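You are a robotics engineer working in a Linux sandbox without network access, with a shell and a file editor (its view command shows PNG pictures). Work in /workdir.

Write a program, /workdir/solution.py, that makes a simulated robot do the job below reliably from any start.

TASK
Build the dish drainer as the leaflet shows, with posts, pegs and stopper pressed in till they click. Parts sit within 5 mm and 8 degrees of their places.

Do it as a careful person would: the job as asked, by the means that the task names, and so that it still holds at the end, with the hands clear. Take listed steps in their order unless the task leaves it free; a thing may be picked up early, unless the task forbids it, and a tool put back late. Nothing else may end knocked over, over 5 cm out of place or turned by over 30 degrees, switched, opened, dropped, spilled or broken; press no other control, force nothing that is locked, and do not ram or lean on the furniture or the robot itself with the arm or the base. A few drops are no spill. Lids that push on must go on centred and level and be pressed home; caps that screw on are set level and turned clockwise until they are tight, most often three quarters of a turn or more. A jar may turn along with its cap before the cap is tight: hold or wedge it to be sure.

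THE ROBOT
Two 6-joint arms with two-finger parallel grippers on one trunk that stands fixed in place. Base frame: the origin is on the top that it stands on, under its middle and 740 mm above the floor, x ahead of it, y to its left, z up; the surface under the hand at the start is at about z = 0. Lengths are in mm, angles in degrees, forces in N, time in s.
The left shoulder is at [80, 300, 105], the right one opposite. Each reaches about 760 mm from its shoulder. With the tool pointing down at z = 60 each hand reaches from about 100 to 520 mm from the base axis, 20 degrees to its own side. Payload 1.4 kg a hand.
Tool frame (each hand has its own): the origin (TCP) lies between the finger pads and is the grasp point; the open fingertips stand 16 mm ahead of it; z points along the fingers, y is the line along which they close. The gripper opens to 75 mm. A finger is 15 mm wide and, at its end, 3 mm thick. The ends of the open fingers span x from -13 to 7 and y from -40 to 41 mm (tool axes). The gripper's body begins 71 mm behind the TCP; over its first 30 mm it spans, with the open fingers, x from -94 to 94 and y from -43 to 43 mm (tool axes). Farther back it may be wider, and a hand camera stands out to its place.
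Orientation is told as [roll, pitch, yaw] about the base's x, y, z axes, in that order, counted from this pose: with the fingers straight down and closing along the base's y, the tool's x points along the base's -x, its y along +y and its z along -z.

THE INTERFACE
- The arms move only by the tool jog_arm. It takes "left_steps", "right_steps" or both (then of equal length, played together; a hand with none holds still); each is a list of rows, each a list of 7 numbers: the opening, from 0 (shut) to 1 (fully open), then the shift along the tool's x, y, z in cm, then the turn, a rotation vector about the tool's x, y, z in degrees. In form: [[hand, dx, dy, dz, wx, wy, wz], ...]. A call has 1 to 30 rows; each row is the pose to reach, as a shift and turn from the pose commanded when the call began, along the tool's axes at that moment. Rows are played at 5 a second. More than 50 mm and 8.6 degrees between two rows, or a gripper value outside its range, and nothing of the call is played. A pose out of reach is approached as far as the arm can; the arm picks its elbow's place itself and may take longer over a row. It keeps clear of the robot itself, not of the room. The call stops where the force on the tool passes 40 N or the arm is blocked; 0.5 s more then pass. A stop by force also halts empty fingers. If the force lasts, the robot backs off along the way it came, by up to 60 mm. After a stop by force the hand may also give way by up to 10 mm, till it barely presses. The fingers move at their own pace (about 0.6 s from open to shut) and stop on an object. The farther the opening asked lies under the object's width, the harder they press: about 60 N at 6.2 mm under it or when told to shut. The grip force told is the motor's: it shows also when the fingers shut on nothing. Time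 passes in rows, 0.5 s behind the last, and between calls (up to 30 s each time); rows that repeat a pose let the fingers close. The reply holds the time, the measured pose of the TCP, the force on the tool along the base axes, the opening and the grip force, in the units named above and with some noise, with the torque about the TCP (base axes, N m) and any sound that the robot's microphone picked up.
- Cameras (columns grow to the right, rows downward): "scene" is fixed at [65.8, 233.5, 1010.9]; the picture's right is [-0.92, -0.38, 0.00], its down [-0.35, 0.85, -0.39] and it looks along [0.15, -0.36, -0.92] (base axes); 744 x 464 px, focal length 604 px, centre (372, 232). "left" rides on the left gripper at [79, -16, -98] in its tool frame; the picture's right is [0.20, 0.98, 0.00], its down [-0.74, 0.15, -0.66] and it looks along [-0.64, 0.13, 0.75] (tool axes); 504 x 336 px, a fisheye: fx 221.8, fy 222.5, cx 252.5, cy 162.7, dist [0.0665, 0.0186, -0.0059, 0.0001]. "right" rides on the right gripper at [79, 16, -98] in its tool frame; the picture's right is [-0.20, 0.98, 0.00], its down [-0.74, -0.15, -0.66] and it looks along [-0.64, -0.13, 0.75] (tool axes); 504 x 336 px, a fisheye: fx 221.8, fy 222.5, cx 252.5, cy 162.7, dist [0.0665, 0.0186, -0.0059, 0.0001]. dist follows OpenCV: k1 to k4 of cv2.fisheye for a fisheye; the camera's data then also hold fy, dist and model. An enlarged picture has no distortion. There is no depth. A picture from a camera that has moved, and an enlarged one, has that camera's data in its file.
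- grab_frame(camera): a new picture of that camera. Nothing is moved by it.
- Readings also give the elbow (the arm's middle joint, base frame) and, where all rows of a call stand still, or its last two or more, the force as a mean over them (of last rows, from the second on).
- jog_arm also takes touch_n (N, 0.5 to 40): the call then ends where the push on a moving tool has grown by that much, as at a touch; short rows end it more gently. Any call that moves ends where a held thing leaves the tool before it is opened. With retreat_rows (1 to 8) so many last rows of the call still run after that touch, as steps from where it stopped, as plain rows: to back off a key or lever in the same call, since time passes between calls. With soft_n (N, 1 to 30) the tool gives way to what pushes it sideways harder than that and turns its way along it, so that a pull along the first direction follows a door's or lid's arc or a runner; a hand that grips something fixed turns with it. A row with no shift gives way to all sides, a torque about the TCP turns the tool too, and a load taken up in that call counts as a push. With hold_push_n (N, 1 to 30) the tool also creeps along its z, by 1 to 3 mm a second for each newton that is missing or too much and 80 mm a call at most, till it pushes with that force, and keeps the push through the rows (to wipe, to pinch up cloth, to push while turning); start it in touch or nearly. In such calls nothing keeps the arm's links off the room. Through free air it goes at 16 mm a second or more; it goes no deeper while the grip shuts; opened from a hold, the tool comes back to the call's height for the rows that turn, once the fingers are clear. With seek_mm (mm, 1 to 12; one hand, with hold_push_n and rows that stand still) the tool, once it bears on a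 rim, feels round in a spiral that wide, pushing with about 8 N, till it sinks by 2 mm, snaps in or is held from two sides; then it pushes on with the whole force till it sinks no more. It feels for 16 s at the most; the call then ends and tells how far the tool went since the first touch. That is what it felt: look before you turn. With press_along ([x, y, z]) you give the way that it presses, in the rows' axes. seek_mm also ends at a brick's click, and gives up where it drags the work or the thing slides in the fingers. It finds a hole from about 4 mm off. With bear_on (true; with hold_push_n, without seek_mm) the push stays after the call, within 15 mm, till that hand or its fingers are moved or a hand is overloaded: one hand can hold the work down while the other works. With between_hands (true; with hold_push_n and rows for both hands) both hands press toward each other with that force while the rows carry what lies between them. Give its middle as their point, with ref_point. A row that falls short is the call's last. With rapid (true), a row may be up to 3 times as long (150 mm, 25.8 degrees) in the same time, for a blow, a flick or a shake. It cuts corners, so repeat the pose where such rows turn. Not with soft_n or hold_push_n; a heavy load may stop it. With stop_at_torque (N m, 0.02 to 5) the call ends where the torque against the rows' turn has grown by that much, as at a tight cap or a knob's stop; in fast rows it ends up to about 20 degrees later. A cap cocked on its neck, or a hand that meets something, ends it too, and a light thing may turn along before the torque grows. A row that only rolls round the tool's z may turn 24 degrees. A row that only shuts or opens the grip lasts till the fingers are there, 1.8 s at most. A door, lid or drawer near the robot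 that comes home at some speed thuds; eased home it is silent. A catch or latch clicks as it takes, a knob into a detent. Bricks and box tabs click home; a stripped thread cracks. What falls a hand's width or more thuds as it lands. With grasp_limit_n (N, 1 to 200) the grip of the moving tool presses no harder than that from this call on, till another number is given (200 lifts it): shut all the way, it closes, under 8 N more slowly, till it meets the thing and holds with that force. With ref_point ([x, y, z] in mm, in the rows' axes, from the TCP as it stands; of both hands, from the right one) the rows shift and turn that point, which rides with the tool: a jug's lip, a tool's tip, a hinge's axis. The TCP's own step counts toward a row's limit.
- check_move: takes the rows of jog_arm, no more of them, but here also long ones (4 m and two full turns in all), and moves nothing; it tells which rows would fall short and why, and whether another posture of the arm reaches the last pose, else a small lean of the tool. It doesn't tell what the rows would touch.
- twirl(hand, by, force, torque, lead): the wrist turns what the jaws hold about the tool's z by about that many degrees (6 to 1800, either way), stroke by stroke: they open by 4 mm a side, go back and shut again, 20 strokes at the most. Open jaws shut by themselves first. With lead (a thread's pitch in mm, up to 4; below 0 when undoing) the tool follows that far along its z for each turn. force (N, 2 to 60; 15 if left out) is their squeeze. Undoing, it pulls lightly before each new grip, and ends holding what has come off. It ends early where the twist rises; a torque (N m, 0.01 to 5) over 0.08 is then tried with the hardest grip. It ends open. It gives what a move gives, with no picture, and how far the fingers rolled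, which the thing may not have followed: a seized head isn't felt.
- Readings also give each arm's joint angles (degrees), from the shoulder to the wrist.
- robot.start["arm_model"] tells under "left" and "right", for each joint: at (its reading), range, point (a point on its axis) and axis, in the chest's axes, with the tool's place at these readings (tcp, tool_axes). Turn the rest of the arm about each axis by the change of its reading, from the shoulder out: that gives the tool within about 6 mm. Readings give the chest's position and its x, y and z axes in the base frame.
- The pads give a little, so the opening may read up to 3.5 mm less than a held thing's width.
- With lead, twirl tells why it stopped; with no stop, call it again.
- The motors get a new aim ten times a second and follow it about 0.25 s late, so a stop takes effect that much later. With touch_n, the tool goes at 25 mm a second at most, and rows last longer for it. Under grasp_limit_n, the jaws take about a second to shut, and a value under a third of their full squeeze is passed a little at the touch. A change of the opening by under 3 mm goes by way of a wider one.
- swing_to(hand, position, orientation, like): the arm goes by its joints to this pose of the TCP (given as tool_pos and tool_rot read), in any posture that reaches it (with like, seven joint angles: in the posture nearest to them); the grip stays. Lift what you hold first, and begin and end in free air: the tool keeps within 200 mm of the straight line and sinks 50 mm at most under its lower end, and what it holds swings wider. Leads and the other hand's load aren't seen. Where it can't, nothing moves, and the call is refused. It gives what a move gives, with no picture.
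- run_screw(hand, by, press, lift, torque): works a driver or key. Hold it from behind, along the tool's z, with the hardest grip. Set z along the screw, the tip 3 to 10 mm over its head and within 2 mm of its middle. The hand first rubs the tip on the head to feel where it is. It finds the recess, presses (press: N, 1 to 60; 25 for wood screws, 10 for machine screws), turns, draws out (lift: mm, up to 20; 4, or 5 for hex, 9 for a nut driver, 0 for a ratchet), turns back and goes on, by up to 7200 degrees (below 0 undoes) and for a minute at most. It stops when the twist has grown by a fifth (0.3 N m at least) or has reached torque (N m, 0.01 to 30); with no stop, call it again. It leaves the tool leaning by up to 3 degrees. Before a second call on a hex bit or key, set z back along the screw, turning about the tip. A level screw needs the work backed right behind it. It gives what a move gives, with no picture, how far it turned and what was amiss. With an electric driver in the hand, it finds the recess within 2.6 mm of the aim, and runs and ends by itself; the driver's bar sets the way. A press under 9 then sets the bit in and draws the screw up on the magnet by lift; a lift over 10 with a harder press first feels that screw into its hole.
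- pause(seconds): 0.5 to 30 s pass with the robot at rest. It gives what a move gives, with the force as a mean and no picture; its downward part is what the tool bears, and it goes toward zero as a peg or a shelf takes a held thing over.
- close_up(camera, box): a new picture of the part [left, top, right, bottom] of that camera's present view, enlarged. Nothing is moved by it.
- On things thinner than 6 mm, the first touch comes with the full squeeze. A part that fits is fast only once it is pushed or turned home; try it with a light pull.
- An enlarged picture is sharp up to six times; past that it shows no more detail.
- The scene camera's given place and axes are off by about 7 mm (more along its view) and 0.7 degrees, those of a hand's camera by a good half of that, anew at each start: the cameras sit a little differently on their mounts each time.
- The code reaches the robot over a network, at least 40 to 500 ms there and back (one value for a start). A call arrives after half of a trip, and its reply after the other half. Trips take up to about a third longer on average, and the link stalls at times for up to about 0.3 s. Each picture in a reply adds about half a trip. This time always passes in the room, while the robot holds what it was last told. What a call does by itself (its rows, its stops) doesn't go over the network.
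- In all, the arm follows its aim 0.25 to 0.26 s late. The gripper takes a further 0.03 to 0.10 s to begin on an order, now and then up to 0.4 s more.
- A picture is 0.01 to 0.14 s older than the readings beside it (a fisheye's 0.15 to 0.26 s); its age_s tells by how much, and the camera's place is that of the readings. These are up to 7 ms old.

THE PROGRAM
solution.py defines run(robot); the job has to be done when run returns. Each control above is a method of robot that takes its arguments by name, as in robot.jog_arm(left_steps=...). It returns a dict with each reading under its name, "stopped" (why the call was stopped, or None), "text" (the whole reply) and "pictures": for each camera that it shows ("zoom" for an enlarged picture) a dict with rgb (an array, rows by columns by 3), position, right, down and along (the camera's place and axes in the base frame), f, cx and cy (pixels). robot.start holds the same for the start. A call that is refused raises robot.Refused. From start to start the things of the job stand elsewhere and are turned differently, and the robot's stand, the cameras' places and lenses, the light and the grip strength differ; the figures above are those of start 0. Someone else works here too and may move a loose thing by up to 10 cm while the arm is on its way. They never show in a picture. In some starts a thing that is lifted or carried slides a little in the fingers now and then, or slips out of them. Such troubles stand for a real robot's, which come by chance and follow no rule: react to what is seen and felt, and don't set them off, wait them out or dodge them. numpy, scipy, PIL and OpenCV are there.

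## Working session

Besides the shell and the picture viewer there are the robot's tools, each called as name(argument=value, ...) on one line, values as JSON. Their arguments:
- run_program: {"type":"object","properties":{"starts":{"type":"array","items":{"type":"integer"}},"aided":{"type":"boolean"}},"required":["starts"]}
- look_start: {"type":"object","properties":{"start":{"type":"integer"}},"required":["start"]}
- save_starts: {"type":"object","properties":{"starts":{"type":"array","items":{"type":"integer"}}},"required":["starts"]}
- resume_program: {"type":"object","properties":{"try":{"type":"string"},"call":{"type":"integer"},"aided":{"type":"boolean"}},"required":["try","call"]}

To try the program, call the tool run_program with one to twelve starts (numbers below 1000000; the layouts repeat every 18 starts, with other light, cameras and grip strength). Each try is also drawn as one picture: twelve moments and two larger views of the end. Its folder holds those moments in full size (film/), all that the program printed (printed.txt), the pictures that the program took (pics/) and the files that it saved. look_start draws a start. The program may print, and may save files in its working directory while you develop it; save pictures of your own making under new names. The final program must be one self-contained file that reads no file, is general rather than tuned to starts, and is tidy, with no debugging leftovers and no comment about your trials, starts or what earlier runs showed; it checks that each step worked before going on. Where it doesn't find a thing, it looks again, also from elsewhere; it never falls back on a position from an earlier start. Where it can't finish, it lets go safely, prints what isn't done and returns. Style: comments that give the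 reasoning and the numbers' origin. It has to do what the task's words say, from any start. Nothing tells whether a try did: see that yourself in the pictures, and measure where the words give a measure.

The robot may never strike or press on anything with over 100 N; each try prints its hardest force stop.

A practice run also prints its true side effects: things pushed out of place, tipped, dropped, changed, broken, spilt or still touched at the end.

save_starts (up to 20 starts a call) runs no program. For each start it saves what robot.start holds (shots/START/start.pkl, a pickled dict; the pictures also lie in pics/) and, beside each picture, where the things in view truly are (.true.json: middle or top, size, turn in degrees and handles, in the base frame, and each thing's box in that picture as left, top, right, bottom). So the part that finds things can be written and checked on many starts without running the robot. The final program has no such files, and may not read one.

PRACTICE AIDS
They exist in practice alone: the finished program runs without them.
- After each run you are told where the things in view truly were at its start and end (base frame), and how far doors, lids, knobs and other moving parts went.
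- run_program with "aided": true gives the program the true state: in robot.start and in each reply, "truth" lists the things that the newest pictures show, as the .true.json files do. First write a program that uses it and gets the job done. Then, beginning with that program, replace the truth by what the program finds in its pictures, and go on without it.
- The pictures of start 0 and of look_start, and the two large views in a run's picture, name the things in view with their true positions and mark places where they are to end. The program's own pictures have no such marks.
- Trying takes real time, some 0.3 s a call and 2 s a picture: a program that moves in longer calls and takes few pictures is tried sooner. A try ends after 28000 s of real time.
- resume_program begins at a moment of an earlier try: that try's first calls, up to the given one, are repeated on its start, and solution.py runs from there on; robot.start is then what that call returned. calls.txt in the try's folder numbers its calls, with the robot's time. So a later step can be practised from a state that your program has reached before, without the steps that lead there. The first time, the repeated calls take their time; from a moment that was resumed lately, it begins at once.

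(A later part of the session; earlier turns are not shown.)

```bash
cd /workdir; cat src/a_base.py src/b_vision.py
```

```text
import math
import numpy as np
import cv2
from scipy.linalg import block_diag
from scipy.spatial.transform import Rotation

# ---------------------------------------------------------------- rigid motions


def rot(vec):
    """Rotation matrix of a rotation vector in radians."""
    return cv2.Rodrigues(np.asarray(vec, float).reshape(3, 1))[0]


def rotvec(R):
    v = 0.5 * np.array([R[2, 1] - R[1, 2], R[0, 2] - R[2, 0], R[1, 0] - R[0, 1]])
    sine, cosine = math.sqrt(v @ v), 0.5 * (R[0, 0] + R[1, 1] + R[2, 2] - 1)
    if cosine < -0.9:  # near half a turn, v loses the axis
        return Rotation.from_matrix(R[:3, :3]).as_rotvec()
    return v * math.atan2(sine, cosine) / max(sine, 1e-15)


def pose(p=(0, 0, 0), R=None):
    T = np.eye(4)
    T[:3, 3] = p
    if R is not None:
        T[:3, :3] = R
    return T


def inv(T):
    return pose(-T[:3, :3].T @ T[:3, 3], T[:3, :3].T)


def apply(T, pts):
    return np.asarray(pts, float) @ T[:3, :3].T + T[:3, 3]


def rz(deg):
    return rot([0, 0, math.radians(deg)])


def ry(deg):
    return rot([0, math.radians(deg), 0])


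def rx(deg):
    return rot([math.radians(deg), 0, 0])


def flat(x, y, yaw=0.0, z=0.0):
    """Pose of an upright thing."""
    return pose([x, y, z], rz(yaw))


def yaw_of(T):
    return math.degrees(math.atan2(T[1, 0], T[0, 0]))


def wrap(deg, period=360.0):
    return (deg + period / 2) % period - period / 2


def unit(v):
    v = np.asarray(v, float)
    return v / np.maximum(np.linalg.norm(v, axis=-1, keepdims=True), 1e-9)


def gap(A, B):
    """Distance (mm) and angle (degrees) between two poses."""
    return (float(np.linalg.norm(A[:3, 3] - B[:3, 3])),
            math.degrees(np.linalg.norm(rotvec(A[:3, :3].T @ B[:3, :3]))))


def blend(A, B, s):
    R = A[:3, :3] @ rot(s * rotvec(A[:3, :3].T @ B[:3, :3]))
    return pose(A[:3, 3] + s * (B[:3, 3] - A[:3, 3]), R)


def raised(T, dz):
    return pose([0, 0, dz]) @ T


DOWN = np.diag([-1.0, 1.0, -1.0])  # the tool's axes at roll = pitch = yaw = 0


def read_pose(reply, hand):
    R = Rotation.from_euler('xyz', reply[hand + '_tool_rot'], degrees=True).as_matrix()
    return pose(reply[hand + '_tool_pos'], R @ DOWN)


def tool_pose(p, yaw, lean=0.0):
    """Tool at p with its back towards heading `yaw`; `lean` swings the fingers that way."""
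    return pose(p, rz(yaw) @ ry(-lean) @ DOWN)


# ---------------------------------------------------------------- pictures

def soft(x, lo, hi):
    """0 at lo, 1 at hi."""
    return np.clip((x - lo) / (hi - lo), 0, 1)


class View:
    """One picture with its lens. Colours are scaled so that the grey table is about 1, 1, 1."""

    def __init__(self, pic, gain=None):
        self.f = np.array([pic['f'], pic.get('fy', pic['f'])])
        self.c = np.array([pic['cx'], pic['cy']]) - 0.5  # arrays count from a pixel's middle
        self.dist = pic.get('dist') if pic.get('model') == 'fisheye' else None
        self.given = self.placed(pic)
        self.rgb = np.asarray(pic['rgb'])
        self.h, self.w = self.rgb.shape[:2]
        # The lens blurs light, not pixel values: edges are placed in linear light (gamma 2.2).
        img = cv2.GaussianBlur((self.rgb.astype(np.float32) / 255) ** 2.2, (0, 0), 0.6) ** (1 / 2.2) * 255
        self.gain = self.grey_of(img) if gain is None else gain
        self.img = (img / self.gain).astype(np.float32)
        self.light = self.img ** 2.2
        self.maps = {}

    @staticmethod
    def placed(pic):
        U, _, V = np.linalg.svd(np.array([pic['right'], pic['down'], pic['along']], float).T)
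        return pose(pic['position'], U @ V)

    @staticmethod
    def grey_of(img):
        px = img[::3, ::3].reshape(-1, 3)
        px = px[px.min(1) > 25]
        grey = np.ones(3)
        for spread in (0.3, 0.15, 0.08):
            rel = px / grey
            near = px[np.ptp(rel, axis=1) < spread * rel.max(1)]
            if len(near) < 50:
                break
            near = near[near.sum(1) >= np.percentile(near.sum(1), 50)]
            grey = np.median(near / near.mean(1, keepdims=True), 0)
            level = np.percentile(near.mean(1), 35)
        return (grey * level).astype(np.float32)

    def project(self, P):
        P = np.asarray(P, float)
        if self.dist is None:
            return P[..., :2] / np.maximum(P[..., 2:], 1.0) * self.f + self.c
        r = np.maximum(np.hypot(P[..., 0], P[..., 1]), 1e-9)
        th = np.minimum(np.arctan2(r, P[..., 2]), 1.5)
        bent = th * np.polyval(list(self.dist[::-1]) + [1.0], th * th)
        return P[..., :2] * (bent / r)[..., None] * self.f + self.c

    def rays(self, uv):
        xy = (np.asarray(uv, float) - self.c) / self.f
        if self.dist is None:
            return unit(np.concatenate([xy, np.ones_like(xy[..., :1])], -1))
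        bent = np.maximum(np.linalg.norm(xy, axis=-1, keepdims=True), 1e-9)
        th = bent.copy()
        for _ in range(8):
            th = bent / np.polyval(list(self.dist[::-1]) + [1.0], th * th)
        return np.concatenate([xy / bent * np.sin(th), np.cos(th)], -1)

    def inside(self, uv, margin=3):
        ok = ((uv[..., 0] > margin) & (uv[..., 0] < self.w - 1 - margin)
              & (uv[..., 1] > margin) & (uv[..., 1] < self.h - 1 - margin))
        if self.dist is not None:  # the fisheye's image circle ends short of the corners
            ok &= np.linalg.norm(uv - self.c, axis=-1) < 0.5 * self.w - margin - 2
        return ok

    def colour(self, name):
        """How much each pixel looks like that material, 0 to 1."""
        if name not in self.maps:
            self.maps[name] = colour_score(self.img, name).astype(np.float32)
        return self.maps[name]


def colour_score(c, name):
    r, g, b = c[..., 0], c[..., 1], c[..., 2]
    top = np.maximum(np.maximum(r, g), b) + 0.05
    low = np.minimum(np.minimum(r, g), b)
    if name == 'teal':
        return soft((np.minimum(g, b) - r) / top, 0.12, 0.25) * soft((b - g) / top, 0.2, 0.1)
    if name == 'yellow':
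        return soft((np.minimum(r, g) - b) / top, 0.25, 0.42) * soft((r - g) / top, 0.3, 0.2)
    if name == 'purple':
        return soft((b - g) / top, 0.18, 0.35) * soft((r - g) / top, 0.03, 0.12) * soft((b - r) / top, 0.0, 0.1)
    if name == 'pink':
        return soft((r - g) / top, 0.15, 0.32) * soft((b - g) / top, 0.0, 0.07) * soft((r - b) / top, 0.0, 0.1)
    if name == 'wood':
        return (soft((r - b) / top, 0.15, 0.3) * soft((g - b) / top, 0.0, 0.07)
                * soft((r - g) / top, 0.1, 0.2) * soft((r - g) / top, 0.6, 0.5))
    if name == 'blue':
        return soft((b - r) / top, 0.35, 0.5) * soft((b - g) / top, 0.15, 0.25) * soft((g - r) / top, 0.05, 0.15)
    if name == 'paper':
        return soft(low, 0.5, 0.9) * soft((r - b) / top, 0.0, 0.05) * soft((r - b) / top, 0.3, 0.2)
    if name == 'white':
        return soft(low, 0.6, 1.1) * soft(1 - low / top, 0.35, 0.2)
    if name == 'black':
        return soft(top, 0.8, 0.55) * soft(top - low, 0.3, 0.2)
    raise ValueError(name)


# For each kind of edge: the material on its inner side, and the mix of r, g, b that is larger
# there than outside. A linear mix puts the steepest point of a blurred edge at the true edge.
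EDGE_KINDS = {
    'teal': ('teal', (-1.0, 0.5, 0.5)), 'teal top': ('teal', (0.4, 0.4, 0.4)),
    'yellow': ('yellow', (0.6, 0.4, -1.0)), 'purple': ('purple', (0.8, -2.4, 1.6)),
    'pink': ('pink', (1.0, -1.0, 0.0)), 'pink top': ('pink', (0.3, 0.5, 0.4)),
    'wood': ('wood', (1.5, 0.0, -1.5)), 'white': ('white', (0.5, 0.1, 0.4)),
    'black': ('black', (-0.33, -0.33, -0.33)), 'paper': ('paper', (1.5, 0.5, -1.5)),
}


def look_up(img, uv):
    uv = np.asarray(uv, np.float32)
    flat_uv = uv.reshape(uv.shape[0], -1, 2)
    out = cv2.remap(img, flat_uv, None, cv2.INTER_LINEAR, borderMode=cv2.BORDER_REPLICATE)
    return out.reshape(uv.shape[:-1] + img.shape[2:])


# ---------------------------------------------------------------- shapes

def ring(r, z, n=32, at=(0, 0)):
    a = np.arange(n) * 2 * np.pi / n
    return np.stack([at[0] + r * np.cos(a), at[1] + r * np.sin(a), np.full(n, float(z))], 1)


def oblong(hx, hy, z, corner=0.0, at=(0, 0)):
    """Counter-clockwise rectangle with rounded corners."""
    pts = []
    for k, (sx, sy) in enumerate(((1, 1), (-1, 1), (-1, -1), (1, -1))):
        for a in (np.linspace(0, np.pi / 2, 5) if corner else [0]):
            pts.append([at[0] + sx * (hx - corner) + corner * np.cos(a + k * np.pi / 2),
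                        at[1] + sy * (hy - corner) + corner * np.sin(a + k * np.pi / 2), z])
    return np.array(pts, float)


def turned(*profile):
    """Convex turned piece from (radius, height) pairs."""
    return np.vstack([ring(r, z) for r, z in profile])


def block(hx, hy, z0, z1, at=(0, 0)):
    return np.vstack([oblong(hx, hy, z0, at=at), oblong(hx, hy, z1, at=at)])


def along_loop(loop, step):
    """Points and tangents, evenly spread round a closed polygon."""
    seg = np.roll(loop, -1, 0) - loop
    ends = np.cumsum(np.linalg.norm(seg, axis=1))
    n = max(int(ends[-1] / step), 6)
    s = (np.arange(n) + 0.5) * ends[-1] / n
    i = np.searchsorted(ends, s)
    tangent = unit(seg[i])
    return loop[i] + seg[i] - tangent * (ends[i] - s)[:, None], tangent


class Shape:
    """A thing's look: convex pieces, whose outline is used, and sharp edges of faces that look up.

    A face loop runs counter-clockwise round a face, clockwise round a hole in it.
    """

    def __init__(self, colour, pieces, faces=(), outline=True, low=False):
        self.colour, self.pieces, self.faces = colour, list(pieces), list(faces)
        self.outline, self.low = outline, low


class Body:
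    """Shapes at their poses, seen as one rigid thing."""

    def __init__(self, *members):
        self.members = [(m, np.eye(4)) if isinstance(m, Shape) else m for m in members]


def outline_of(piece, T):
    """The corners of a convex piece that form its outline, seen from the origin of T's frame."""
    P = apply(T, piece)
    mid = unit(unit(P).mean(0))
    depth = P @ mid
    if depth.min() < 1.0:
        return None
    a = unit(np.cross(mid, [0.3, 0.9, 0.1]))
    xy = np.stack([P @ a, P @ np.cross(mid, a)], 1) / depth[:, None]
    return piece[cv2.convexHull(xy.astype(np.float32), returnPoints=False)[:, 0]]


def silhouettes(view, shape, S):
    """For each piece of a shape at camera-frame pose S: its distance, its outline, and that in pixels."""
    found = []
    for piece in shape.pieces:
        loop = outline_of(piece, S)
        if loop is not None:
            # A fisheye bends long edges, so these get points in between.
            dense = np.linspace(loop, np.roll(loop, -1, 0), 8 if np.ptp(loop, axis=0).max() > 40 else 1, False, axis=1)
            uv = view.project(apply(S, dense.reshape(-1, 3)))
            far = np.linalg.norm(apply(S, piece.mean(0))) + 1e4 * shape.low
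            found.append((far, loop, np.round(np.clip(uv, -4000, 4000) * 16).astype(np.int32)))
    return found


def edge_points(view, body, T, others=(), blocked=None, spacing=3.5, most=900):
    """The visible edge points of `body` at camera-frame pose T: places, tangents and kinds.

    All pieces, also those of `others` (colour, silhouettes), are painted far to near to tell what is hidden.
    """
    layers = [(s.colour, silhouettes(view, s, T @ L)) for s, L in body.members] + list(others)
    X, tan, kind, owner, sharp = [], [], [], [], []
    for k, (shape, L) in enumerate(body.members):
        eye = inv(T @ L)[:3, 3]
        loops = [(loop, shape.colour, False) for _, loop, _ in layers[k][1] if shape.outline]
        loops += [(loop[::-1], name, True) for loop, name in shape.faces if eye[2] > loop[0, 2] + 5]
        for loop, name, is_face in loops:
            p, t = along_loop(loop, spacing * max(np.linalg.norm(eye), 60.0) / view.f[0])
            X.append(apply(L, p))
            tan.append(t @ L[:3, :3].T)
            kind += [name] * len(p)
            owner += [k + 1] * len(p)
            sharp += [is_face] * len(p)
    if not X:
        return np.zeros((0, 3)), np.zeros((0, 3)), np.array([], str)
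    ids = np.zeros((view.h, view.w), np.uint8)
    paint = [(far, k + 1, uv) for k, (_, pieces) in enumerate(layers) for far, _, uv in pieces]
    for _, k, uv in sorted(paint, key=lambda item: -item[0]):
        cv2.fillPoly(ids, [uv], k, shift=4)
    if blocked is not None:
        ids[blocked] = 255
    X, tan, kind, owner, sharp = np.vstack(X), np.vstack(tan), np.array(kind), np.array(owner), np.array(sharp)
    uv, normal = edge_pixels(view, T, X, tan)
    ok = view.inside(uv) & (apply(T, X)[:, 2] > 5)

    def id_at(offset):
        px = np.round(uv + offset * normal).astype(int)
        return ids[np.clip(px[:, 1], 0, view.h - 1), np.clip(px[:, 0], 0, view.w - 1)]

    inner, outer = id_at(-1.5), id_at(2.2)
    colours = np.array([''] + [colour for colour, _ in layers] + [''] * (255 - len(layers)))
    ok &= (inner == owner) & (outer != 255)
    ok &= np.where(sharp, (outer == owner) | (outer == 0) | (colours[outer] == 'teal'),
                   colours[outer] != colours[owner])
    keep = np.flatnonzero(ok)
    if len(keep) > most:
        keep = keep[np.linspace(0, len(keep) - 1, most).astype(int)]
    return X[keep], tan[keep], kind[keep]


def edge_pixels(view, T, X, tan):
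    """Pixels and outward normals; loops run clockwise in the picture, so outward is to the left."""
    uv = view.project(apply(T, X))
    d = unit(view.project(apply(T, X + 0.2 * tan)) - uv)
    return uv, np.stack([d[:, 1], -d[:, 0]], 1)


def nudged(T, x):
    """T after a shift x[:3] and a turn x[3:] along its own axes."""
    return T @ pose(x[:3], rot(x[3:]))


def twist(A, B):
    """The nudge that takes A to B."""
    D = inv(A) @ B
    return np.r_[D[:3, 3], rotvec(D)]


def adjoint(T):
    """Maps a small motion along the axes of T's own frame to the frame that T is given in."""
    R, p = T[:3, :3], T[:3, 3]
    A = np.zeros((6, 6))
    A[:3, :3] = A[3:, 3:] = R
    A[:3, 3:] = np.cross(p, R.T).T
    return A


def spread(shift, turn, at=None):
    """Covariance of a pose that is unsure by `shift` (mm) and `turn` (degrees) in the frame `at`."""
    C = np.diag(np.r_[np.broadcast_to(shift, 3), np.radians(np.broadcast_to(turn, 3))] ** 2)
    return C if at is None else adjoint(at) @ C @ adjoint(at).T


def pixel_rates(view, T, X):
    """How each point's pixel moves with a nudge of T: points by 2 by 6."""
    uv = view.project(apply(T, X))
    steps = np.diag([0.01] * 3 + [1e-4] * 3)
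    return np.stack([(view.project(apply(nudged(T, s), X)) - uv) / s.sum() for s in steps], -1)


def find_edges(view, uv, normal, kind, reach):
    """Along each normal, the offset to the best edge of its kind, and that edge's strength."""
    s = np.arange(-reach - 2.5, reach + 2.51, 0.5)
    line = uv[:, None] + s[None, :, None] * normal[:, None]
    side = np.stack([-normal[:, 1], normal[:, 0]], 1)[:, None]
    light = sum(look_up(view.light, line + k * side) for k in (-0.8, 0, 0.8)) / 3
    c = light ** (1 / 2.2)
    slope = np.zeros((len(uv), len(s) - 8))
    right = np.zeros_like(slope)
    for name in set(kind):
        m = kind == name
        colour, mix = EDGE_KINDS[name]
        level = light[m] @ np.array(mix, np.float32)
        slope[m] = level[:, 3:-5] - level[:, 5:-3]
        score = colour_score(c[m], colour)
        right[m] = np.maximum(score[:, :-8], score[:, 1:-7])
        if name == 'teal top':  # beyond it lies more of the tray or a hole
            right[m] *= np.maximum(score, soft(c[m].max(-1), 0.45, 0.3))[:, 8:]
    s = s[4:-4]
    peak = (slope[:, 1:-1] >= slope[:, :-2]) & (slope[:, 1:-1] > slope[:, 2:])
    power = np.where(peak, slope[:, 1:-1], 0) * right[:, 1:-1] / (2.2 * c.max(-1)[:, 5:-5] ** 1.2 + 0.05)
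    best = np.argmax(np.sqrt(np.maximum(power, 0)) * np.exp(-0.5 * (s[1:-1] / reach) ** 2), 1)
    rows = np.arange(len(uv))
    a, b, d = (slope[rows, best + k] for k in range(3))
    offset = s[best + 1] + 0.25 * (a - d) / np.minimum(a - 2 * b + d, -1e-6)
    return np.clip(offset, -reach, reach), power[rows, best]


class Fit:
    """A body's pose in the camera's frame, and the share and count of its edge points that matched.

    `info` and `pull` are what the picture alone tells: curvature and slope of its log-likelihood at T.
    """

    def __init__(self, T, info=None, pull=None, share=0.0, count=0):
        self.T, self.info, self.pull, self.share, self.count = T, info, pull, share, count


def refine(view, body, T, prior, cov, others=(), blocked=None, reaches=(6, 4, 2.5, 2, 2)):
    """Pulls the model's edges onto the picture's, held by the prior pose and its covariance."""
    hold = np.linalg.inv(cov + 1e-12 * np.eye(6))
    px = max(view.f[0] / 450, 1.0) if view.dist is None else 1.0
    for k, reach in enumerate(reaches):
        if k % 2 == 0:
            X, tan, kind = edge_points(view, body, T, others, blocked)
        if len(X) < 8:
            return Fit(T)
        uv, normal = edge_pixels(view, T, X, tan)
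        offset, power = find_edges(view, uv, normal, kind, reach * px)
        J = np.einsum('ni,nij->nj', normal, pixel_rates(view, T, X))
        trust = soft(power, 0.015, 0.07)
        back, x = twist(T, prior), np.zeros(6)
        for scale in (0.6, 0.35, 0.22):
            miss = offset - J @ x
            # Neighbouring points share their errors, so each counts as 0.7 px of noise.
            w = trust / (1 + (miss / (scale * reach * px)) ** 2) ** 2 / (0.7 * px) ** 2
            info = J.T @ (J * w[:, None])
            x = np.linalg.solve(info + hold, J.T @ (w * offset) + hold @ back)
        T = nudged(T, x)
    hit = (np.abs(offset - J @ x) < 0.9 * px) & (trust > 0.3)
    return Fit(T, info, J.T @ (w * (offset - J @ x)), float(hit.mean()), int(hit.sum()))


def guesses(view, body, prior, cov, others=(), blocked=None, keep=4):
    """Likely poses: random draws from the prior, scored on blurred edges and drawn again more narrowly."""
    X, tan, kind = edge_points(view, body, prior, others, blocked, most=260)
    if len(X) < 8:
        return []
    rng = np.random.default_rng(1)
    uv, normal = edge_pixels(view, prior, X, tan)
    J = pixel_rates(view, prior, X)
    root = np.linalg.cholesky(cov + 1e-12 * np.eye(6))
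    moves = J @ root
    metric = np.einsum('nij,nik->jk', moves, moves) / len(X)
    sizes, axes = np.linalg.eigh(metric)
    z, width = rng.normal(size=(1500, 6)) * 1.2, math.sqrt(sizes[-1])
    if width < 1.5:  # within the reach of a plain refinement
        return []
    seen = np.ones((view.h, view.w), np.float32) if blocked is None else (~blocked).astype(np.float32)
    for blur in np.geomspace(max(width / 3.5, 1.5), 1.2, 3):
        at = uv + (z @ moves.reshape(-1, 6).T).reshape(len(z), -1, 2)
        score = -0.004 * len(X) * (z ** 2).sum(1)
        for name in set(kind):
            m = kind == name
            colour, mix = EDGE_KINDS[name]
            level = view.img @ np.array(mix, np.float32)
            if name == colour and name not in ('white', 'black', 'paper'):
                level = 0.5 * view.colour(colour)
            level = cv2.GaussianBlur(level, (0, 0), blur)
            there = cv2.GaussianBlur(view.colour(colour) * seen, (0, 0), blur)
            step = blur * normal[m]
            drop = look_up(level, at[:, m] - step) - look_up(level, at[:, m] + step)
            score += (np.tanh(drop / 0.15) * look_up(there, at[:, m] - step) * view.inside(at[:, m], 0)).sum(1)
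        ranked, best = z[np.argsort(-score)[:300]], []
        while len(ranked) and len(best) < 12:
            best.append(ranked[0])
            d = ranked - ranked[0]
            ranked = ranked[np.einsum('ni,ij,nj->n', d, metric, d) > (2 * blur) ** 2]
        jitter = axes * np.minimum(0.7, 0.8 * blur / np.sqrt(np.maximum(sizes, 1e-9)))
        z = np.repeat(best, 80, 0)
        z += rng.normal(size=z.shape) @ jitter.T * (np.arange(len(z)) % 80 > 0)[:, None]
    return [nudged(prior, root @ b) for b in best[:keep]]


def locate(view, body, prior, cov, others=(), blocked=None):
    """The best fit of a body near its prior pose."""
    hold = np.linalg.inv(cov + 1e-12 * np.eye(6))
    fits = [refine(view, body, T, prior, cov, others, blocked)
            for T in [prior] + guesses(view, body, prior, cov, others, blocked)]

    def merit(fit):
        x = twist(prior, fit.T)
        return fit.count * (0.5 + fit.share) - 0.7 * x @ hold @ x

    return max(fits, key=merit)
```

```bash
cd /workdir; cat src/c_parts.py src/d_arm.py
```

```text
# ---------------------------------------------------------------- the kit
# All sizes are in mm, measured in close-ups. A part's origin is the middle of its foot, z is up.
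# On the tray, x runs along its length towards the cups.

TRAY_TOP = 21.0   # top of the sockets and of the two hole strips
TRAY_CORNERS = [(sx * 143.0, sy * 83.0) for sx in (1, -1) for sy in (1, -1)]
TRAY_BOSSES = [(51.0, y) for y in (48.0, 0.0, -48.0)]
TRAY_SLOTS = [-118.0 + 27.0 * i for i in range(6)]
TRAY_POCKETS = [(104.0, 34.0), (104.0, -34.0)]
LEG = 40.0        # half the distance between a hoop's legs
PLUG = 14.0       # length of the plug under a post, a peg or the stopper
SHOULDER = 61.0   # height of a seated post's shoulder, which carries the rails
PIN_TOP = 92.0
RAIL = 14.0       # a rail's height; it is 18 wide
LEAFLET_LEAN = 31.5
HOLDER_PLACES = [flat(-132 + 44 * i, 0, z=7) for i in range(7)]  # one empty hole, four posts, two pegs
RACK_PLACES = [flat(-90 + 36 * i, 0, z=5) for i in range(6)]
# The leaflet's steps 2 to 8. The hoops go in from the right, so that the hand has room on its left.
SEATS = ([('stopper', flat(*TRAY_BOSSES[1], z=7))]
         + [('hoop', flat(x, 0, z=5)) for x in TRAY_SLOTS[::-1]]
         + [('post', flat(*at, z=7)) for at in TRAY_CORNERS]
         + [('peg', flat(*at, z=7)) for at in TRAY_BOSSES[::2]]
         + [('cup', flat(*at, z=4)) for at in TRAY_POCKETS]
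         + [('long rail', flat(0, y, 0, SHOULDER)) for y in (83, -83)]
         + [('short rail', flat(x, 0, 90, SHOULDER + RAIL)) for x in (143, -143)])
# How far each part goes down from where it meets its hole or pin.
DEPTH = {'stopper': PLUG, 'post': PLUG, 'peg': PLUG, 'hoop': 16.0, 'cup': 13.0,
         'long rail': PIN_TOP - SHOULDER, 'short rail': PIN_TOP - SHOULDER - RAIL}
PLUGGED = ('stopper', 'post', 'peg')


def tray_shape():
    faces = []
    for y in (LEG, -LEG):
        faces.append(oblong(79.5, 9, TRAY_TOP, at=(-50.5, y)))
        faces += [ring(4.5, TRAY_TOP, at=(x, y))[::-1] for x in TRAY_SLOTS]
    for at in TRAY_POCKETS:
        faces += [oblong(24.8, 28.8, 16.9, at=at), oblong(22.25, 26.25, 16.9, at=at)[::-1]]
    for at in TRAY_CORNERS + TRAY_BOSSES:
        faces += [ring(10.4, TRAY_TOP, at=at), ring(5.95, TRAY_TOP, at=at)[::-1]]
    hull = np.vstack([oblong(155, 95, 0, 11.5), oblong(159.8, 99.9, 16.5, 11.5)])
    return Shape('teal', [hull], [(face, 'teal top') for face in faces], low=True)


def arch(*half):
    """A hoop's centre line from its one half, given as (y, z) pairs."""
    return np.array([(0, y, z) for y, z in half] + [(0, -y, z) for y, z in half[::-1]], float)


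def hoop_shape():
    path = arch((LEG, 19), (LEG, 42), (39.8, 54), (37.3, 63), (32.8, 69.2), (28.2, 72.9), (20, 76.6), (10, 77.2))
    a = np.arange(12)[:, None] * np.pi / 6
    rings = [p + 4.95 * (np.cos(a) * [1, 0, 0] + np.sin(a) * np.cross(d, [1, 0, 0]))
             for p, d in zip(path, unit(np.gradient(path, axis=0)))]
    tips = [turned((2.8, 0), (4, 1.5), (4, 19)) + [0, y, 0] for y in (LEG, -LEG)]
    return Shape('white', [np.vstack(rings[i:i + 2]) for i in range(len(rings) - 1)] + tips)


def rail_shape(length):
    holes = [ring(4.85, RAIL, at=(s * (length / 2 - 11), 0))[::-1] for s in (1, -1)]
    faces = [oblong(length / 2, 8.9, RAIL)] + holes
    return Shape('white', [block(length / 2, 9, 0, RAIL)], [(face, 'white') for face in faces], outline=False)


def cup_shape():
    wall = np.vstack([oblong(20.5, 24.5, 0, 4), oblong(22.2, 26.2, 76, 5)])
    rim = np.vstack([oblong(23, 27, 77, 6.5), oblong(23, 27, 78.5, 6.5), oblong(21.5, 25.5, 80, 5)])
    return Shape('pink', [wall, rim], [(oblong(20.6, 24.6, 78.8, 5)[::-1], 'pink top')])


PLUG_PIECE = turned((3.5, 0), (5, 1.5), (5, PLUG))
SHAPES = {
    'tray': tray_shape(),
    'rack': Shape('wood', [block(106, 53, 0, 20)], [(oblong(106, 53, 20), 'wood')], outline=False, low=True),
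    'holder': Shape('wood', [block(150, 18, 0, 21)],
                    [(oblong(150, 18, 21), 'wood'), (ring(5.5, 21, at=(-132, 0))[::-1], 'wood')], outline=False, low=True),
    'stopper': Shape('black', [PLUG_PIECE, turned((10, PLUG), (10, 17)), turned((7.5, 17), (7.5, 36), (5.5, 38))]),
    'hoop': hoop_shape(),
    'post': Shape('yellow', [PLUG_PIECE, turned((8.05, PLUG), (8.05, 54)), turned((4.1, 54), (4.1, 82), (2.5, 85))]),
    'peg': Shape('purple', [PLUG_PIECE, turned((8.5, PLUG), (7.1, 99.5), (6, 103), (2.8, 105.8))]),
    'cup': cup_shape(),
    'long rail': rail_shape(308),
    'short rail': rail_shape(188),
    'jar': Shape('blue', [turned((31, 0), (31, 105), (25, 110))]),
    'leaflet': Shape('paper', [block(0.5, 210, 0, 297) @ ry(LEAFLET_LEAN).T], low=True),  # A3
}
# What shows of a part that stands in a hole.
SHAPES.update({'sunk ' + kind: Shape(SHAPES[kind].colour,
                                     [np.maximum(p, [-np.inf, -np.inf, DEPTH[kind]]) for p in SHAPES[kind].pieces],
                                     SHAPES[kind].faces) for kind in PLUGGED + ('hoop', 'cup')})


def finger_pieces(opening):
    """The two fingers in the tool's frame, as the hand camera sees them."""
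    tip = np.array([[6.4, -0.1, 14.5], [6.3, 3, 15.6], [-5.4, 0, 14.6], [-5, 3.7, 16]])
    waist = np.array([[6.2, 8, -12], [9.7, 1, -12.1], [-29.4, 0.7, -12.1]])
    root = np.array([[-56.8, 3.1, -58], [6, 27.4, -58], [-10.9, 2, -58], [-58.9, 30, -58]])
    return [(np.vstack(p) + [0, opening / 2, 0]) * [1, side, 1]
            for side in (1, -1) for p in ((tip, waist), (waist, root))]


# For keeping clear of them, things are sets of rounded boxes: (pose, half sizes, radius).

def slab(centre, half, r=0.0, R=None):
    return pose(centre, R), np.array(half, float) - r, r


def rod(a, b, r):
    a, b = np.array(a, float), np.array(b, float)
    z = unit(b - a)
    x = unit(np.cross(z, [0.3, 0.9, 0.1]))
    return slab((a + b) / 2, [r, r, r + np.linalg.norm(b - a) / 2], r, np.stack([x, np.cross(z, x), z], 1))


def rods(path, r):
    return [rod(a, b, r) for a, b in zip(path, path[1:])]


SOLIDS = {
    'tray': [slab((0, 0, 10.5), (160, 100, 10.5), 3)],
    'rack': [slab((0, 0, 10), (106, 53, 10))],
    'holder': [slab((0, 0, 10.5), (150, 18, 10.5))],
    'stopper': [rod((0, 0, 8), (0, 0, 30), 8)],
    'hoop': rods(arch((LEG, 5), (LEG, 57), (33, 70), (20, 77)), 5),
    'post': [rod((0, 0, 8), (0, 0, 48), 8), rod((0, 0, 54), (0, 0, 81), 4)],
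    'peg': [rod((0, 0, 8), (0, 0, 98), 8)],
    'cup': [slab((s * 21.5, 0, 40), (1.5, 27, 40), 1.5) for s in (1, -1)]
           + [slab((0, s * 25.5, 40), (23, 1.5, 40), 1.5) for s in (1, -1)],
    'long rail': [slab((0, 0, 7), (154, 9, 7), 3)],
    'short rail': [slab((0, 0, 7), (94, 9, 7), 3)],
    'jar': [slab((0, 0, 56), (35, 35, 60), 24)],
    'leaflet': [slab(ry(LEAFLET_LEAN) @ [20, 0, 150], (22, 212, 150), 0, ry(LEAFLET_LEAN))],
}


# ---------------------------------------------------------------- the arms' build
# Lengths and limits follow from robot.start["arm_model"]. The six angles (base, shoulder, elbow,
# wrist pitch, wrist roll, spin) are counted from the pose in which all links point straight up.

BASES = {'left': np.array([60.0, 300, 0]), 'right': np.array([60.0, -300, 0])}
SHOULDER_AT, UPPER, FORE, WRIST = (20.0, 0.0, 105.0), 264.0, 252.3, 73.7
TOOL_AT = np.array([44.0, 0.0, 166.3])
CHAIN = [((0, 0, 0), 2), (SHOULDER_AT, 1), ((0, 0, UPPER), 1), ((0, 0, FORE), 1), ((0, 0, WRIST), 0), ((0, 0, 0), 2)]
JOINT_LOW = np.radians([-148, -88, 12, -74, -88, -118])   # the elbow stays short of straight
JOINT_HIGH = np.radians([148, 118, 161, 101.8, 88, 118])


def links(base, q):
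    """Frames of the six joints and of the tool, for one set of angles or a stack of them."""
    T, frames = pose(base), []
    for k, (step, axis) in enumerate(CHAIN):
        turn = np.tile(pose(step), q.shape[:-1] + (1, 1))
        i, j = (axis + 1) % 3, (axis + 2) % 3
        turn[..., i, i] = turn[..., j, j] = np.cos(q[..., k])
        turn[..., j, i] = np.sin(q[..., k])
        turn[..., i, j] = -turn[..., j, i]
        T = T @ turn
        frames.append(T)
    return frames + [T @ pose(TOOL_AT)]


def angles(base, T):
    """The angles that put the tool at T (or a stack of poses). Out of reach, the elbow's is 0."""
    R = T[..., :3, :3]
    W = T[..., :3, 3] - R @ TOOL_AT - base
    heading = np.arctan2(W[..., 1], W[..., 0])
    c, s = np.cos(heading)[..., None], np.sin(heading)[..., None]
    ahead, side = c * R[..., 0, :] + s * R[..., 1, :], c * R[..., 1, :] - s * R[..., 0, :]
    pitch = np.arctan2(ahead[..., 2], R[..., 2, 2]) % (2 * np.pi)
    r = np.hypot(W[..., 0], W[..., 1]) - WRIST * np.sin(pitch) - SHOULDER_AT[0]
    z = W[..., 2] - WRIST * np.cos(pitch) - SHOULDER_AT[2]
    elbow = np.arccos(np.clip((r * r + z * z - UPPER ** 2 - FORE ** 2) / (2 * UPPER * FORE), -1, 1))
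    shoulder = np.arctan2(r, z) - np.arctan2(FORE * np.sin(elbow), UPPER + FORE * np.cos(elbow))
    return np.stack([heading, shoulder, elbow, pitch - shoulder - elbow,
                     -np.arcsin(np.clip(side[..., 2], -1, 1)), np.arctan2(side[..., 0], side[..., 1])], -1)


def leeway(q):
    """Degrees to the nearest joint limit."""
    return np.degrees(np.minimum(q - JOINT_LOW, JOINT_HIGH - q).min(-1))


def joint_rates(base, q, point):
    """Velocity of a point on the tool and the tool's turn, per joint: 6 by 6, in base axes."""
    frames = links(base, q)
    axes = np.array([frames[k][:3, axis] for k, (_, axis) in enumerate(CHAIN)])
    return np.vstack([np.cross(axes, point - np.array([F[:3, 3] for F in frames[:6]])).T, axes.T])


def finger_balls(opening):
    """The fingers as balls (x, y, z, radius) in the tool's frame; they slant back and thicken upward."""
    balls = []
    for z in (14, 9, 3, -4, -12, -21, -32, -44, -57):
        back, front, thick = (np.interp(z, (-58, -12, 16), v) for v in ((-59, -29, -5), (6, 10, 6), (29, 8, 3.5)))
        r = thick / 2
        for x in np.linspace(back + r, front - r, max(int((front - back) / max(1.3 * thick, 5)), 2) + 1):
            balls += [(x, side * (opening / 2 + r), z, r) for side in (1, -1)]
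    return np.array(balls)


def palm_balls(opening, side):
    """The gripper's body with its slides, the stick and the camera, and the motor behind them."""
    wide = max(43.0, opening / 2 + 42) - 14
    return np.array([(x, y, -84, 18) for x in (-76, -44, -10) for y in np.linspace(-wide, wide, 5)]
                    + [(x, -side * 16, -108, 15) for x in (10, 35, 60)] + [(84, -side * 16, -102, 24)]
                    + [(-44, 0, z, 38) for z in (-118, -155)])


# Balls along the links, each in the frame of the joint that carries it.
LINK_BALLS = {1: [(0, 0, z, 42) for z in (40, 85, 130, 175, 220)],
              2: [(0, 0, 0, 52), (-45, 0, 45, 50)] + [(-50 + 10 * k, 0, 95 + 38 * k, 40) for k in range(4)],
              3: [(0, 0, 0, 44), (-45, 0, 25, 35), (-40, 0, 74, 38), (-72, 0, 74, 34)]}


def carried(T, balls):
    """Balls given in the frame T, or in each of a stack of frames."""
    balls = np.asarray(balls, float)
    centres = balls[:, :3] @ np.swapaxes(T[..., :3, :3], -1, -2) + T[..., None, :3, 3]
    return np.concatenate([centres, np.broadcast_to(balls[:, 3:], centres.shape[:-1] + (1,))], -1)


def part_balls(kind):
    balls = []
    for T, half, r in SOLIDS[kind]:
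        axes = [np.linspace(-h, h, int(2 * h / max(2 * r, 20)) + 2) if h > 0 else [0] for h in half]
        balls += [(*p, r) for p in apply(T, np.stack(np.meshgrid(*axes), -1).reshape(-1, 3))]
    return np.array(balls)


# The arms' feet with their plates, and the mast between them.
FEET = {name: [slab(b + [0, 0, 3], (36, 100, 3)), slab(b + [0, 0, 35], (40, 40, 35), 10),
               rod(b + [0, 0, 70], b + [0, 0, 100], 52)] for name, b in BASES.items()}
MAST = [rod((0, 0, 0), (0, 0, 30), 52), rod((0, 0, 60), (0, 0, 90), 36), rod((0, 0, 90), (-155, 0, 550), 24),
        slab((-130, 0, 650), (80, 80, 80), 40)]
```

```bash
cd /workdir; cat src/e_world.py
```

```text
# ---------------------------------------------------------------- what is known
# The joints' readings are off by degrees and the cameras by millimetres, while the holes leave
# about 2 mm. So one Kalman filter holds all unknowns (each arm's errors, the cameras' mounts,
# every thing's pose), and each picture corrects them together.

class Belief:
    def __init__(self):
        self.x, self.P = np.zeros(0), np.zeros((0, 0))

    def add(self, cov, mean=0.0):
        """New unknowns; returns their indices."""
        own = len(self.x) + np.arange(len(cov))
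        self.x, self.P = np.r_[self.x, mean + np.zeros(len(cov))], block_diag(self.P, cov)
        return own

    def fade(self, own, keep, cov):
        """Keeps a share of what is known about these unknowns and adds doubt."""
        self.x[own] *= keep
        self.P[own] *= np.reshape(keep, (-1, 1))
        self.P[:, own] *= keep
        self.P[np.ix_(own, own)] += cov

    def slope(self, model, used, x):
        """The pose that `model` gives for x, and how it moves with each of the unknowns used."""
        T, J = model(x), np.zeros((6, len(x)))
        for i in used:
            y = x.copy()
            y[i] += 1e-5
            J[:, i] = twist(T, model(y)) / 1e-5
        return T, J

    def update(self, model, used, fit):
        """Takes in a fit of the pose that `model` predicts; iterated, as first guesses are far off."""
        # Lens and shape models are good to about 0.15 mm and 0.05 degrees, however many edges match.
        thin = np.linalg.inv(np.eye(6) + fit.info @ spread(0.15, 0.05))
        info, pull, x = thin @ fit.info, thin @ fit.pull, self.x
        for _ in range(4):
            T, J = self.slope(model, used, x)
            gain = self.P @ J.T @ np.linalg.inv(np.eye(6) + info @ J @ self.P @ J.T)
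            last, x = x, self.x + gain @ (pull - info @ (twist(fit.T, T) + J @ (self.x - x)))
            if np.abs(J @ (x - last) * [1, 1, 1, 200, 200, 200]).max() < 1.0:
                break
        P = self.P - gain @ info @ J @ self.P
        self.x, self.P = x, (P + P.T) / 2


class Thing:
    """Sits at `local` in its parent's frame (the base frame without one), nudged by six unknowns."""

    def __init__(self, belief, kind, parent=None, local=None, cov=np.eye(6)):
        self.belief, self.kind = belief, kind
        self.own = belief.add(cov)
        self.parent, self.local = parent, local
        self.hint = 0.0, None  # while it is sought: how likely a place is, and the place

    def put(self, parent, local, cov):
        self.parent, self.local = parent, local
        self.belief.fade(self.own, 0.0, cov)

    @property
    def shape(self):
        return SHAPES.get('sunk ' + self.kind if isinstance(self.parent, Thing) else '', SHAPES[self.kind])

    @property
    def known(self):
        return self.local is not None and (not isinstance(self.parent, Thing) or self.parent.known)

    def loosen(self, cov):
        self.belief.fade(self.own, 1.0, cov)

    def relative(self, x=None):
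        return nudged(self.local, (self.belief.x if x is None else x)[self.own])

    def pose(self, x=None):
        return self.relative(x) if self.parent is None else self.parent.pose(x) @ self.relative(x)

    def unknowns(self):
        return self.own if self.parent is None else np.r_[self.own, self.parent.unknowns()]


class Arm:
    """An arm's readings and its errors. True angles = read angles + offset + sag + play + slack."""

    # Degrees, as hand pictures of the tray show them. Sag is per 100 mm of the hand's lever; play
    # counts against the last motion; slack is what is left over and changes with every move.
    OFFSET = [1.0, 1.0, 1.2, 2.0, 2.0, 2.0]
    SAG, SAG_DOUBT = [0, 0.05, 0.05, 0.8, 0.9, 0.2], [0.01, 0.15, 0.25, 0.4, 0.4, 0.3]
    PLAY, PLAY_DOUBT = [-0.13, 0, 0, -0.03, -0.08, -0.05], [0.06, 0.03, 0.03, 0.05, 0.05, 0.04]
    SLACK = [0.08, 0.04, 0.04, 0.07, 0.07, 0.09]

    def __init__(self, belief, name, start):
        self.belief, self.name, self.base = belief, name, BASES[name]
        self.side = np.sign(self.base[1])
        doubts = np.radians(self.OFFSET + self.SAG_DOUBT + self.PLAY_DOUBT + self.SLACK)
        self.own = belief.add(np.diag(doubts ** 2), np.radians([0] * 6 + self.SAG + self.PLAY + [0] * 6))
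        self.way = np.zeros(6)  # -1 to 1: on which side each joint's play is taken up
        self.read = read_pose(start, name)
        self.q = angles(self.base, self.read)
        self.lever = self.levers(self.q)
        self.opening = start[name + '_grip_width']
        mount = inv(self.read) @ View.placed(start['pictures'][name])
        self.camera = Thing(belief, 'camera', self, mount, spread(3.0, 0.4))
        self.held = None

    def levers(self, q):
        frames = links(self.base, q)
        weight_at = frames[6][..., :3, 3] - 120 * frames[6][..., :3, 2]
        return np.stack([np.cross(F[..., :3, axis], weight_at - F[..., :3, 3])[..., 2]
                         for F, (_, axis) in zip(frames, CHAIN)], -1) / -100

    def error(self, lever, way, x=None):
        offset, sag, play, slack = (self.belief.x if x is None else x)[self.own].reshape(4, 6)
        return offset + sag * lever + play * way + slack

    def true_angles(self, x=None):
        return self.q + self.error(self.lever, self.way, x)

    def reading_for(self, q, way=0.0):
        """What the joints read when they truly stand at q."""
        return q - self.error(self.levers(q - self.belief.x[self.own[:6]]), way)

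    def pose(self, x=None):
        return links(self.base, self.true_angles(x))[6]

    def unknowns(self):
        return self.own

    def pass_through(self, q):
        travel = np.degrees(np.abs(q - self.q))
        self.way = np.clip(self.way + np.degrees(q - self.q) / 0.15, -1, 1)
        keep = np.exp(-travel / 3)
        self.belief.fade(self.own[18:], keep, np.diag(np.radians(self.SLACK) ** 2 * (1 - keep ** 2)))
        # The offsets themselves differ a little from posture to posture.
        self.belief.fade(self.own[:6], 1.0, np.diag(np.radians(0.06) ** 2 * travel / 60))
        self.q = q

    def absorb(self, read):
        self.read = read
        self.pass_through(angles(self.base, read))
        self.lever = self.levers(self.q)

    def balls(self, q, opening):
        """The hand's balls and the links' balls at true angles q."""
        frames = links(self.base, q)
        hand = carried(frames[6], np.vstack([finger_balls(opening), palm_balls(opening, self.side)]))
        return hand, np.concatenate([carried(frames[k], b) for k, b in LINK_BALLS.items()], -2)


class Shot:
    """A picture, its camera, and where the robot itself is in the way. Good until that camera moves."""

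    def __init__(self, world, name, pic, whole=None):
        self.name, self.pic, self.view = name, pic, View(pic, whole and whole.view.gain)
        self.arm = world.arms.get(name)
        self.camera = self.arm.camera if self.arm else world.scene
        self.aim = inv(whole.view.given) @ self.view.given if whole else np.eye(4)
        mask = np.zeros((self.view.h, self.view.w), np.uint8)
        back = inv(self.pose())
        for arm in world.arms.values():
            hand, limbs = arm.balls(arm.true_angles(), arm.opening)
            if arm is self.arm:
                fingers = Shape('black', finger_pieces(arm.opening) + [block(48, 75, -100, -62, at=(-42, 0))])
                for _, _, uv in silhouettes(self.view, fingers, back @ arm.pose()):
                    cv2.fillPoly(mask, [uv], 1, shift=4)
                    cv2.polylines(mask, [uv], True, 1, int(self.view.f[0] / 60), shift=4)
            balls = carried(back, limbs[:6] if arm is self.arm else np.vstack([hand, limbs]))
            balls = balls[balls[:, 2] > balls[:, 3]]
            far = balls[:, 2] if self.view.dist is None else np.linalg.norm(balls[:, :3], axis=1)
            radii = self.view.f[0] * (balls[:, 3] + 4) / far
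            for uv, r in zip(np.clip(self.view.project(balls[:, :3]), -4000, 4000), radii):
                cv2.circle(mask, (int(uv[0]), int(uv[1])), int(r + 1), 1, -1)
        self.blocked = mask > 0

    def fill_from(self, earlier):
        """Fills in what the arms hide now from an earlier picture of the same fixed camera."""
        now, then = (np.minimum(cv2.distanceTransform((~s.blocked).astype(np.uint8), cv2.DIST_L2, 3), 30)
                     for s in (self, earlier))
        both = (now >= 30) & (then >= 30)
        old = earlier.view.rgb * self.view.rgb[both].mean(0) / earlier.view.rgb[both].mean(0)
        share = cv2.blur((then > now).astype(np.float32), (5, 5))[..., None]
        rgb = np.clip(share * old + (1 - share) * self.view.rgb, 0, 255).astype(np.uint8)
        self.view, self.blocked = View({**self.pic, 'rgb': rgb}), self.blocked & earlier.blocked
        return self

    def pose(self, x=None):
        return self.camera.pose(x) @ self.aim

    def pixels(self, points):
        return self.view.project(apply(inv(self.pose()), points))

    def shows(self, points):
        """Which points lie in the picture, with no arm in front."""
        uv = self.pixels(points)
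        ahead = apply(inv(self.pose()), points)[..., 2] > 10
        px = np.clip(uv, 0, [self.view.w - 1, self.view.h - 1]).astype(int)
        return ahead & self.view.inside(uv) & ~self.blocked[px[..., 1], px[..., 0]]

    def on_level(self, uv, z):
        """Where the rays through these pixels meet the height z."""
        C = self.pose()
        d = self.view.rays(uv) @ C[:3, :3].T
        return C[:3, 3] + d * ((z - C[2, 3]) / np.minimum(d[..., 2:], -0.05))


KIT = {'tray': 1, 'leaflet': 1, 'holder': 1, 'rack': 1, 'long rail': 2, 'short rail': 2, 'cup': 2, 'stopper': 1,
       'hoop': 6, 'post': 4, 'peg': 2}
IN_HOLE = spread((0.6, 0.6, 0.4), (1.5, 1.5, 1.5))  # how a part may stand in its hole


class World:
    def __init__(self, start):
        self.belief = Belief()
        self.arms = {name: Arm(self.belief, name, start) for name in BASES}
        self.scene = Thing(self.belief, 'camera', None, View.placed(start['pictures']['scene']), spread((6, 6, 9), 0.7))
        self.things = [Thing(self.belief, kind) for kind, count in KIT.items() for _ in range(count)]
        self.tray, self.leaflet, self.holder, self.rack = self.things[:4]
        for part, place in zip(self.all('post') + self.all('peg'), HOLDER_PLACES[1:]):
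            part.put(self.holder, place, IN_HOLE)
        for part, place in zip(self.all('hoop'), RACK_PLACES):
            part.put(self.rack, place, IN_HOLE)
        self.jars, self.wall = [], None

    def all(self, kind):
        return [t for t in self.things if t.kind == kind]

    def known(self):
        return [t for t in self.things if t.known]

    def loose(self):
        """The things that stand on the table by themselves, or are to be sought there."""
        return [t for t in self.things if t.parent is None]

    def standing_in(self, thing):
        return [t for t in self.things if t.parent is thing]

    def absorb(self, reply):
        for name, arm in self.arms.items():
            arm.absorb(read_pose(reply, name))
            arm.opening = reply[name + '_grip_width']

    def hiding(self, shot, T, size, but=()):
        """Silhouettes of the things that may hide or border something of that size at camera-frame pose T."""
        back, layers = inv(shot.pose()), []
        for other in self.known():
            S = back @ other.pose()
            apart = math.acos(min(float(unit(S[:3, 3]) @ unit(T[:3, 3])), 1.0))
            reach = size / np.linalg.norm(T[:3, 3]) + extent(other.shape) / np.linalg.norm(S[:3, 3])
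            if other not in but and other.kind != 'leaflet' and apart < reach:
                layers.append((other.shape.colour, silhouettes(shot.view, other.shape, S)))
        return layers

    def match(self, shot, thing, extra=0.0, along=(), cov=None):
        """Fits a thing, and the things `along` with it, near where it is believed to be."""
        prior, J = self.belief.slope(*self.model(shot, thing), self.belief.x)
        body = Body(thing.shape, *[(t.shape, inv(thing.pose()) @ t.pose()) for t in along])
        others = self.hiding(shot, prior, extent(thing.shape), [thing, *along])
        if cov is None:
            cov = J @ self.belief.P @ J.T + spread(0.2, 0.1) + extra
        return locate(shot.view, body, prior, cov, others, shot.blocked)

    @staticmethod
    def model(shot, thing):
        return (lambda x: inv(shot.pose(x)) @ thing.pose(x)), np.union1d(shot.camera.unknowns(), thing.unknowns())

    def accept(self, shot, thing, fit):
        self.belief.update(*self.model(shot, thing), fit)

    def calibrate(self, shot):
        """The fingers' outline tells how the camera sits on the hand."""
        arm = shot.arm
        prior, J = self.belief.slope(*self.model(shot, arm), self.belief.x)
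        below = np.zeros_like(shot.blocked)
        below[int(0.68 * shot.view.h):] = True  # there the fingers merge with the gripper's body
        fit = locate(shot.view, Body(Shape('black', finger_pieces(arm.opening))), prior,
                     J @ self.belief.P @ J.T, (), below)
        if fit.share > 0.5:
            self.accept(shot, arm, fit)
        return fit


def extent(shape):
    return max(float(np.linalg.norm(piece, axis=1).max()) for piece in shape.pieces)
```

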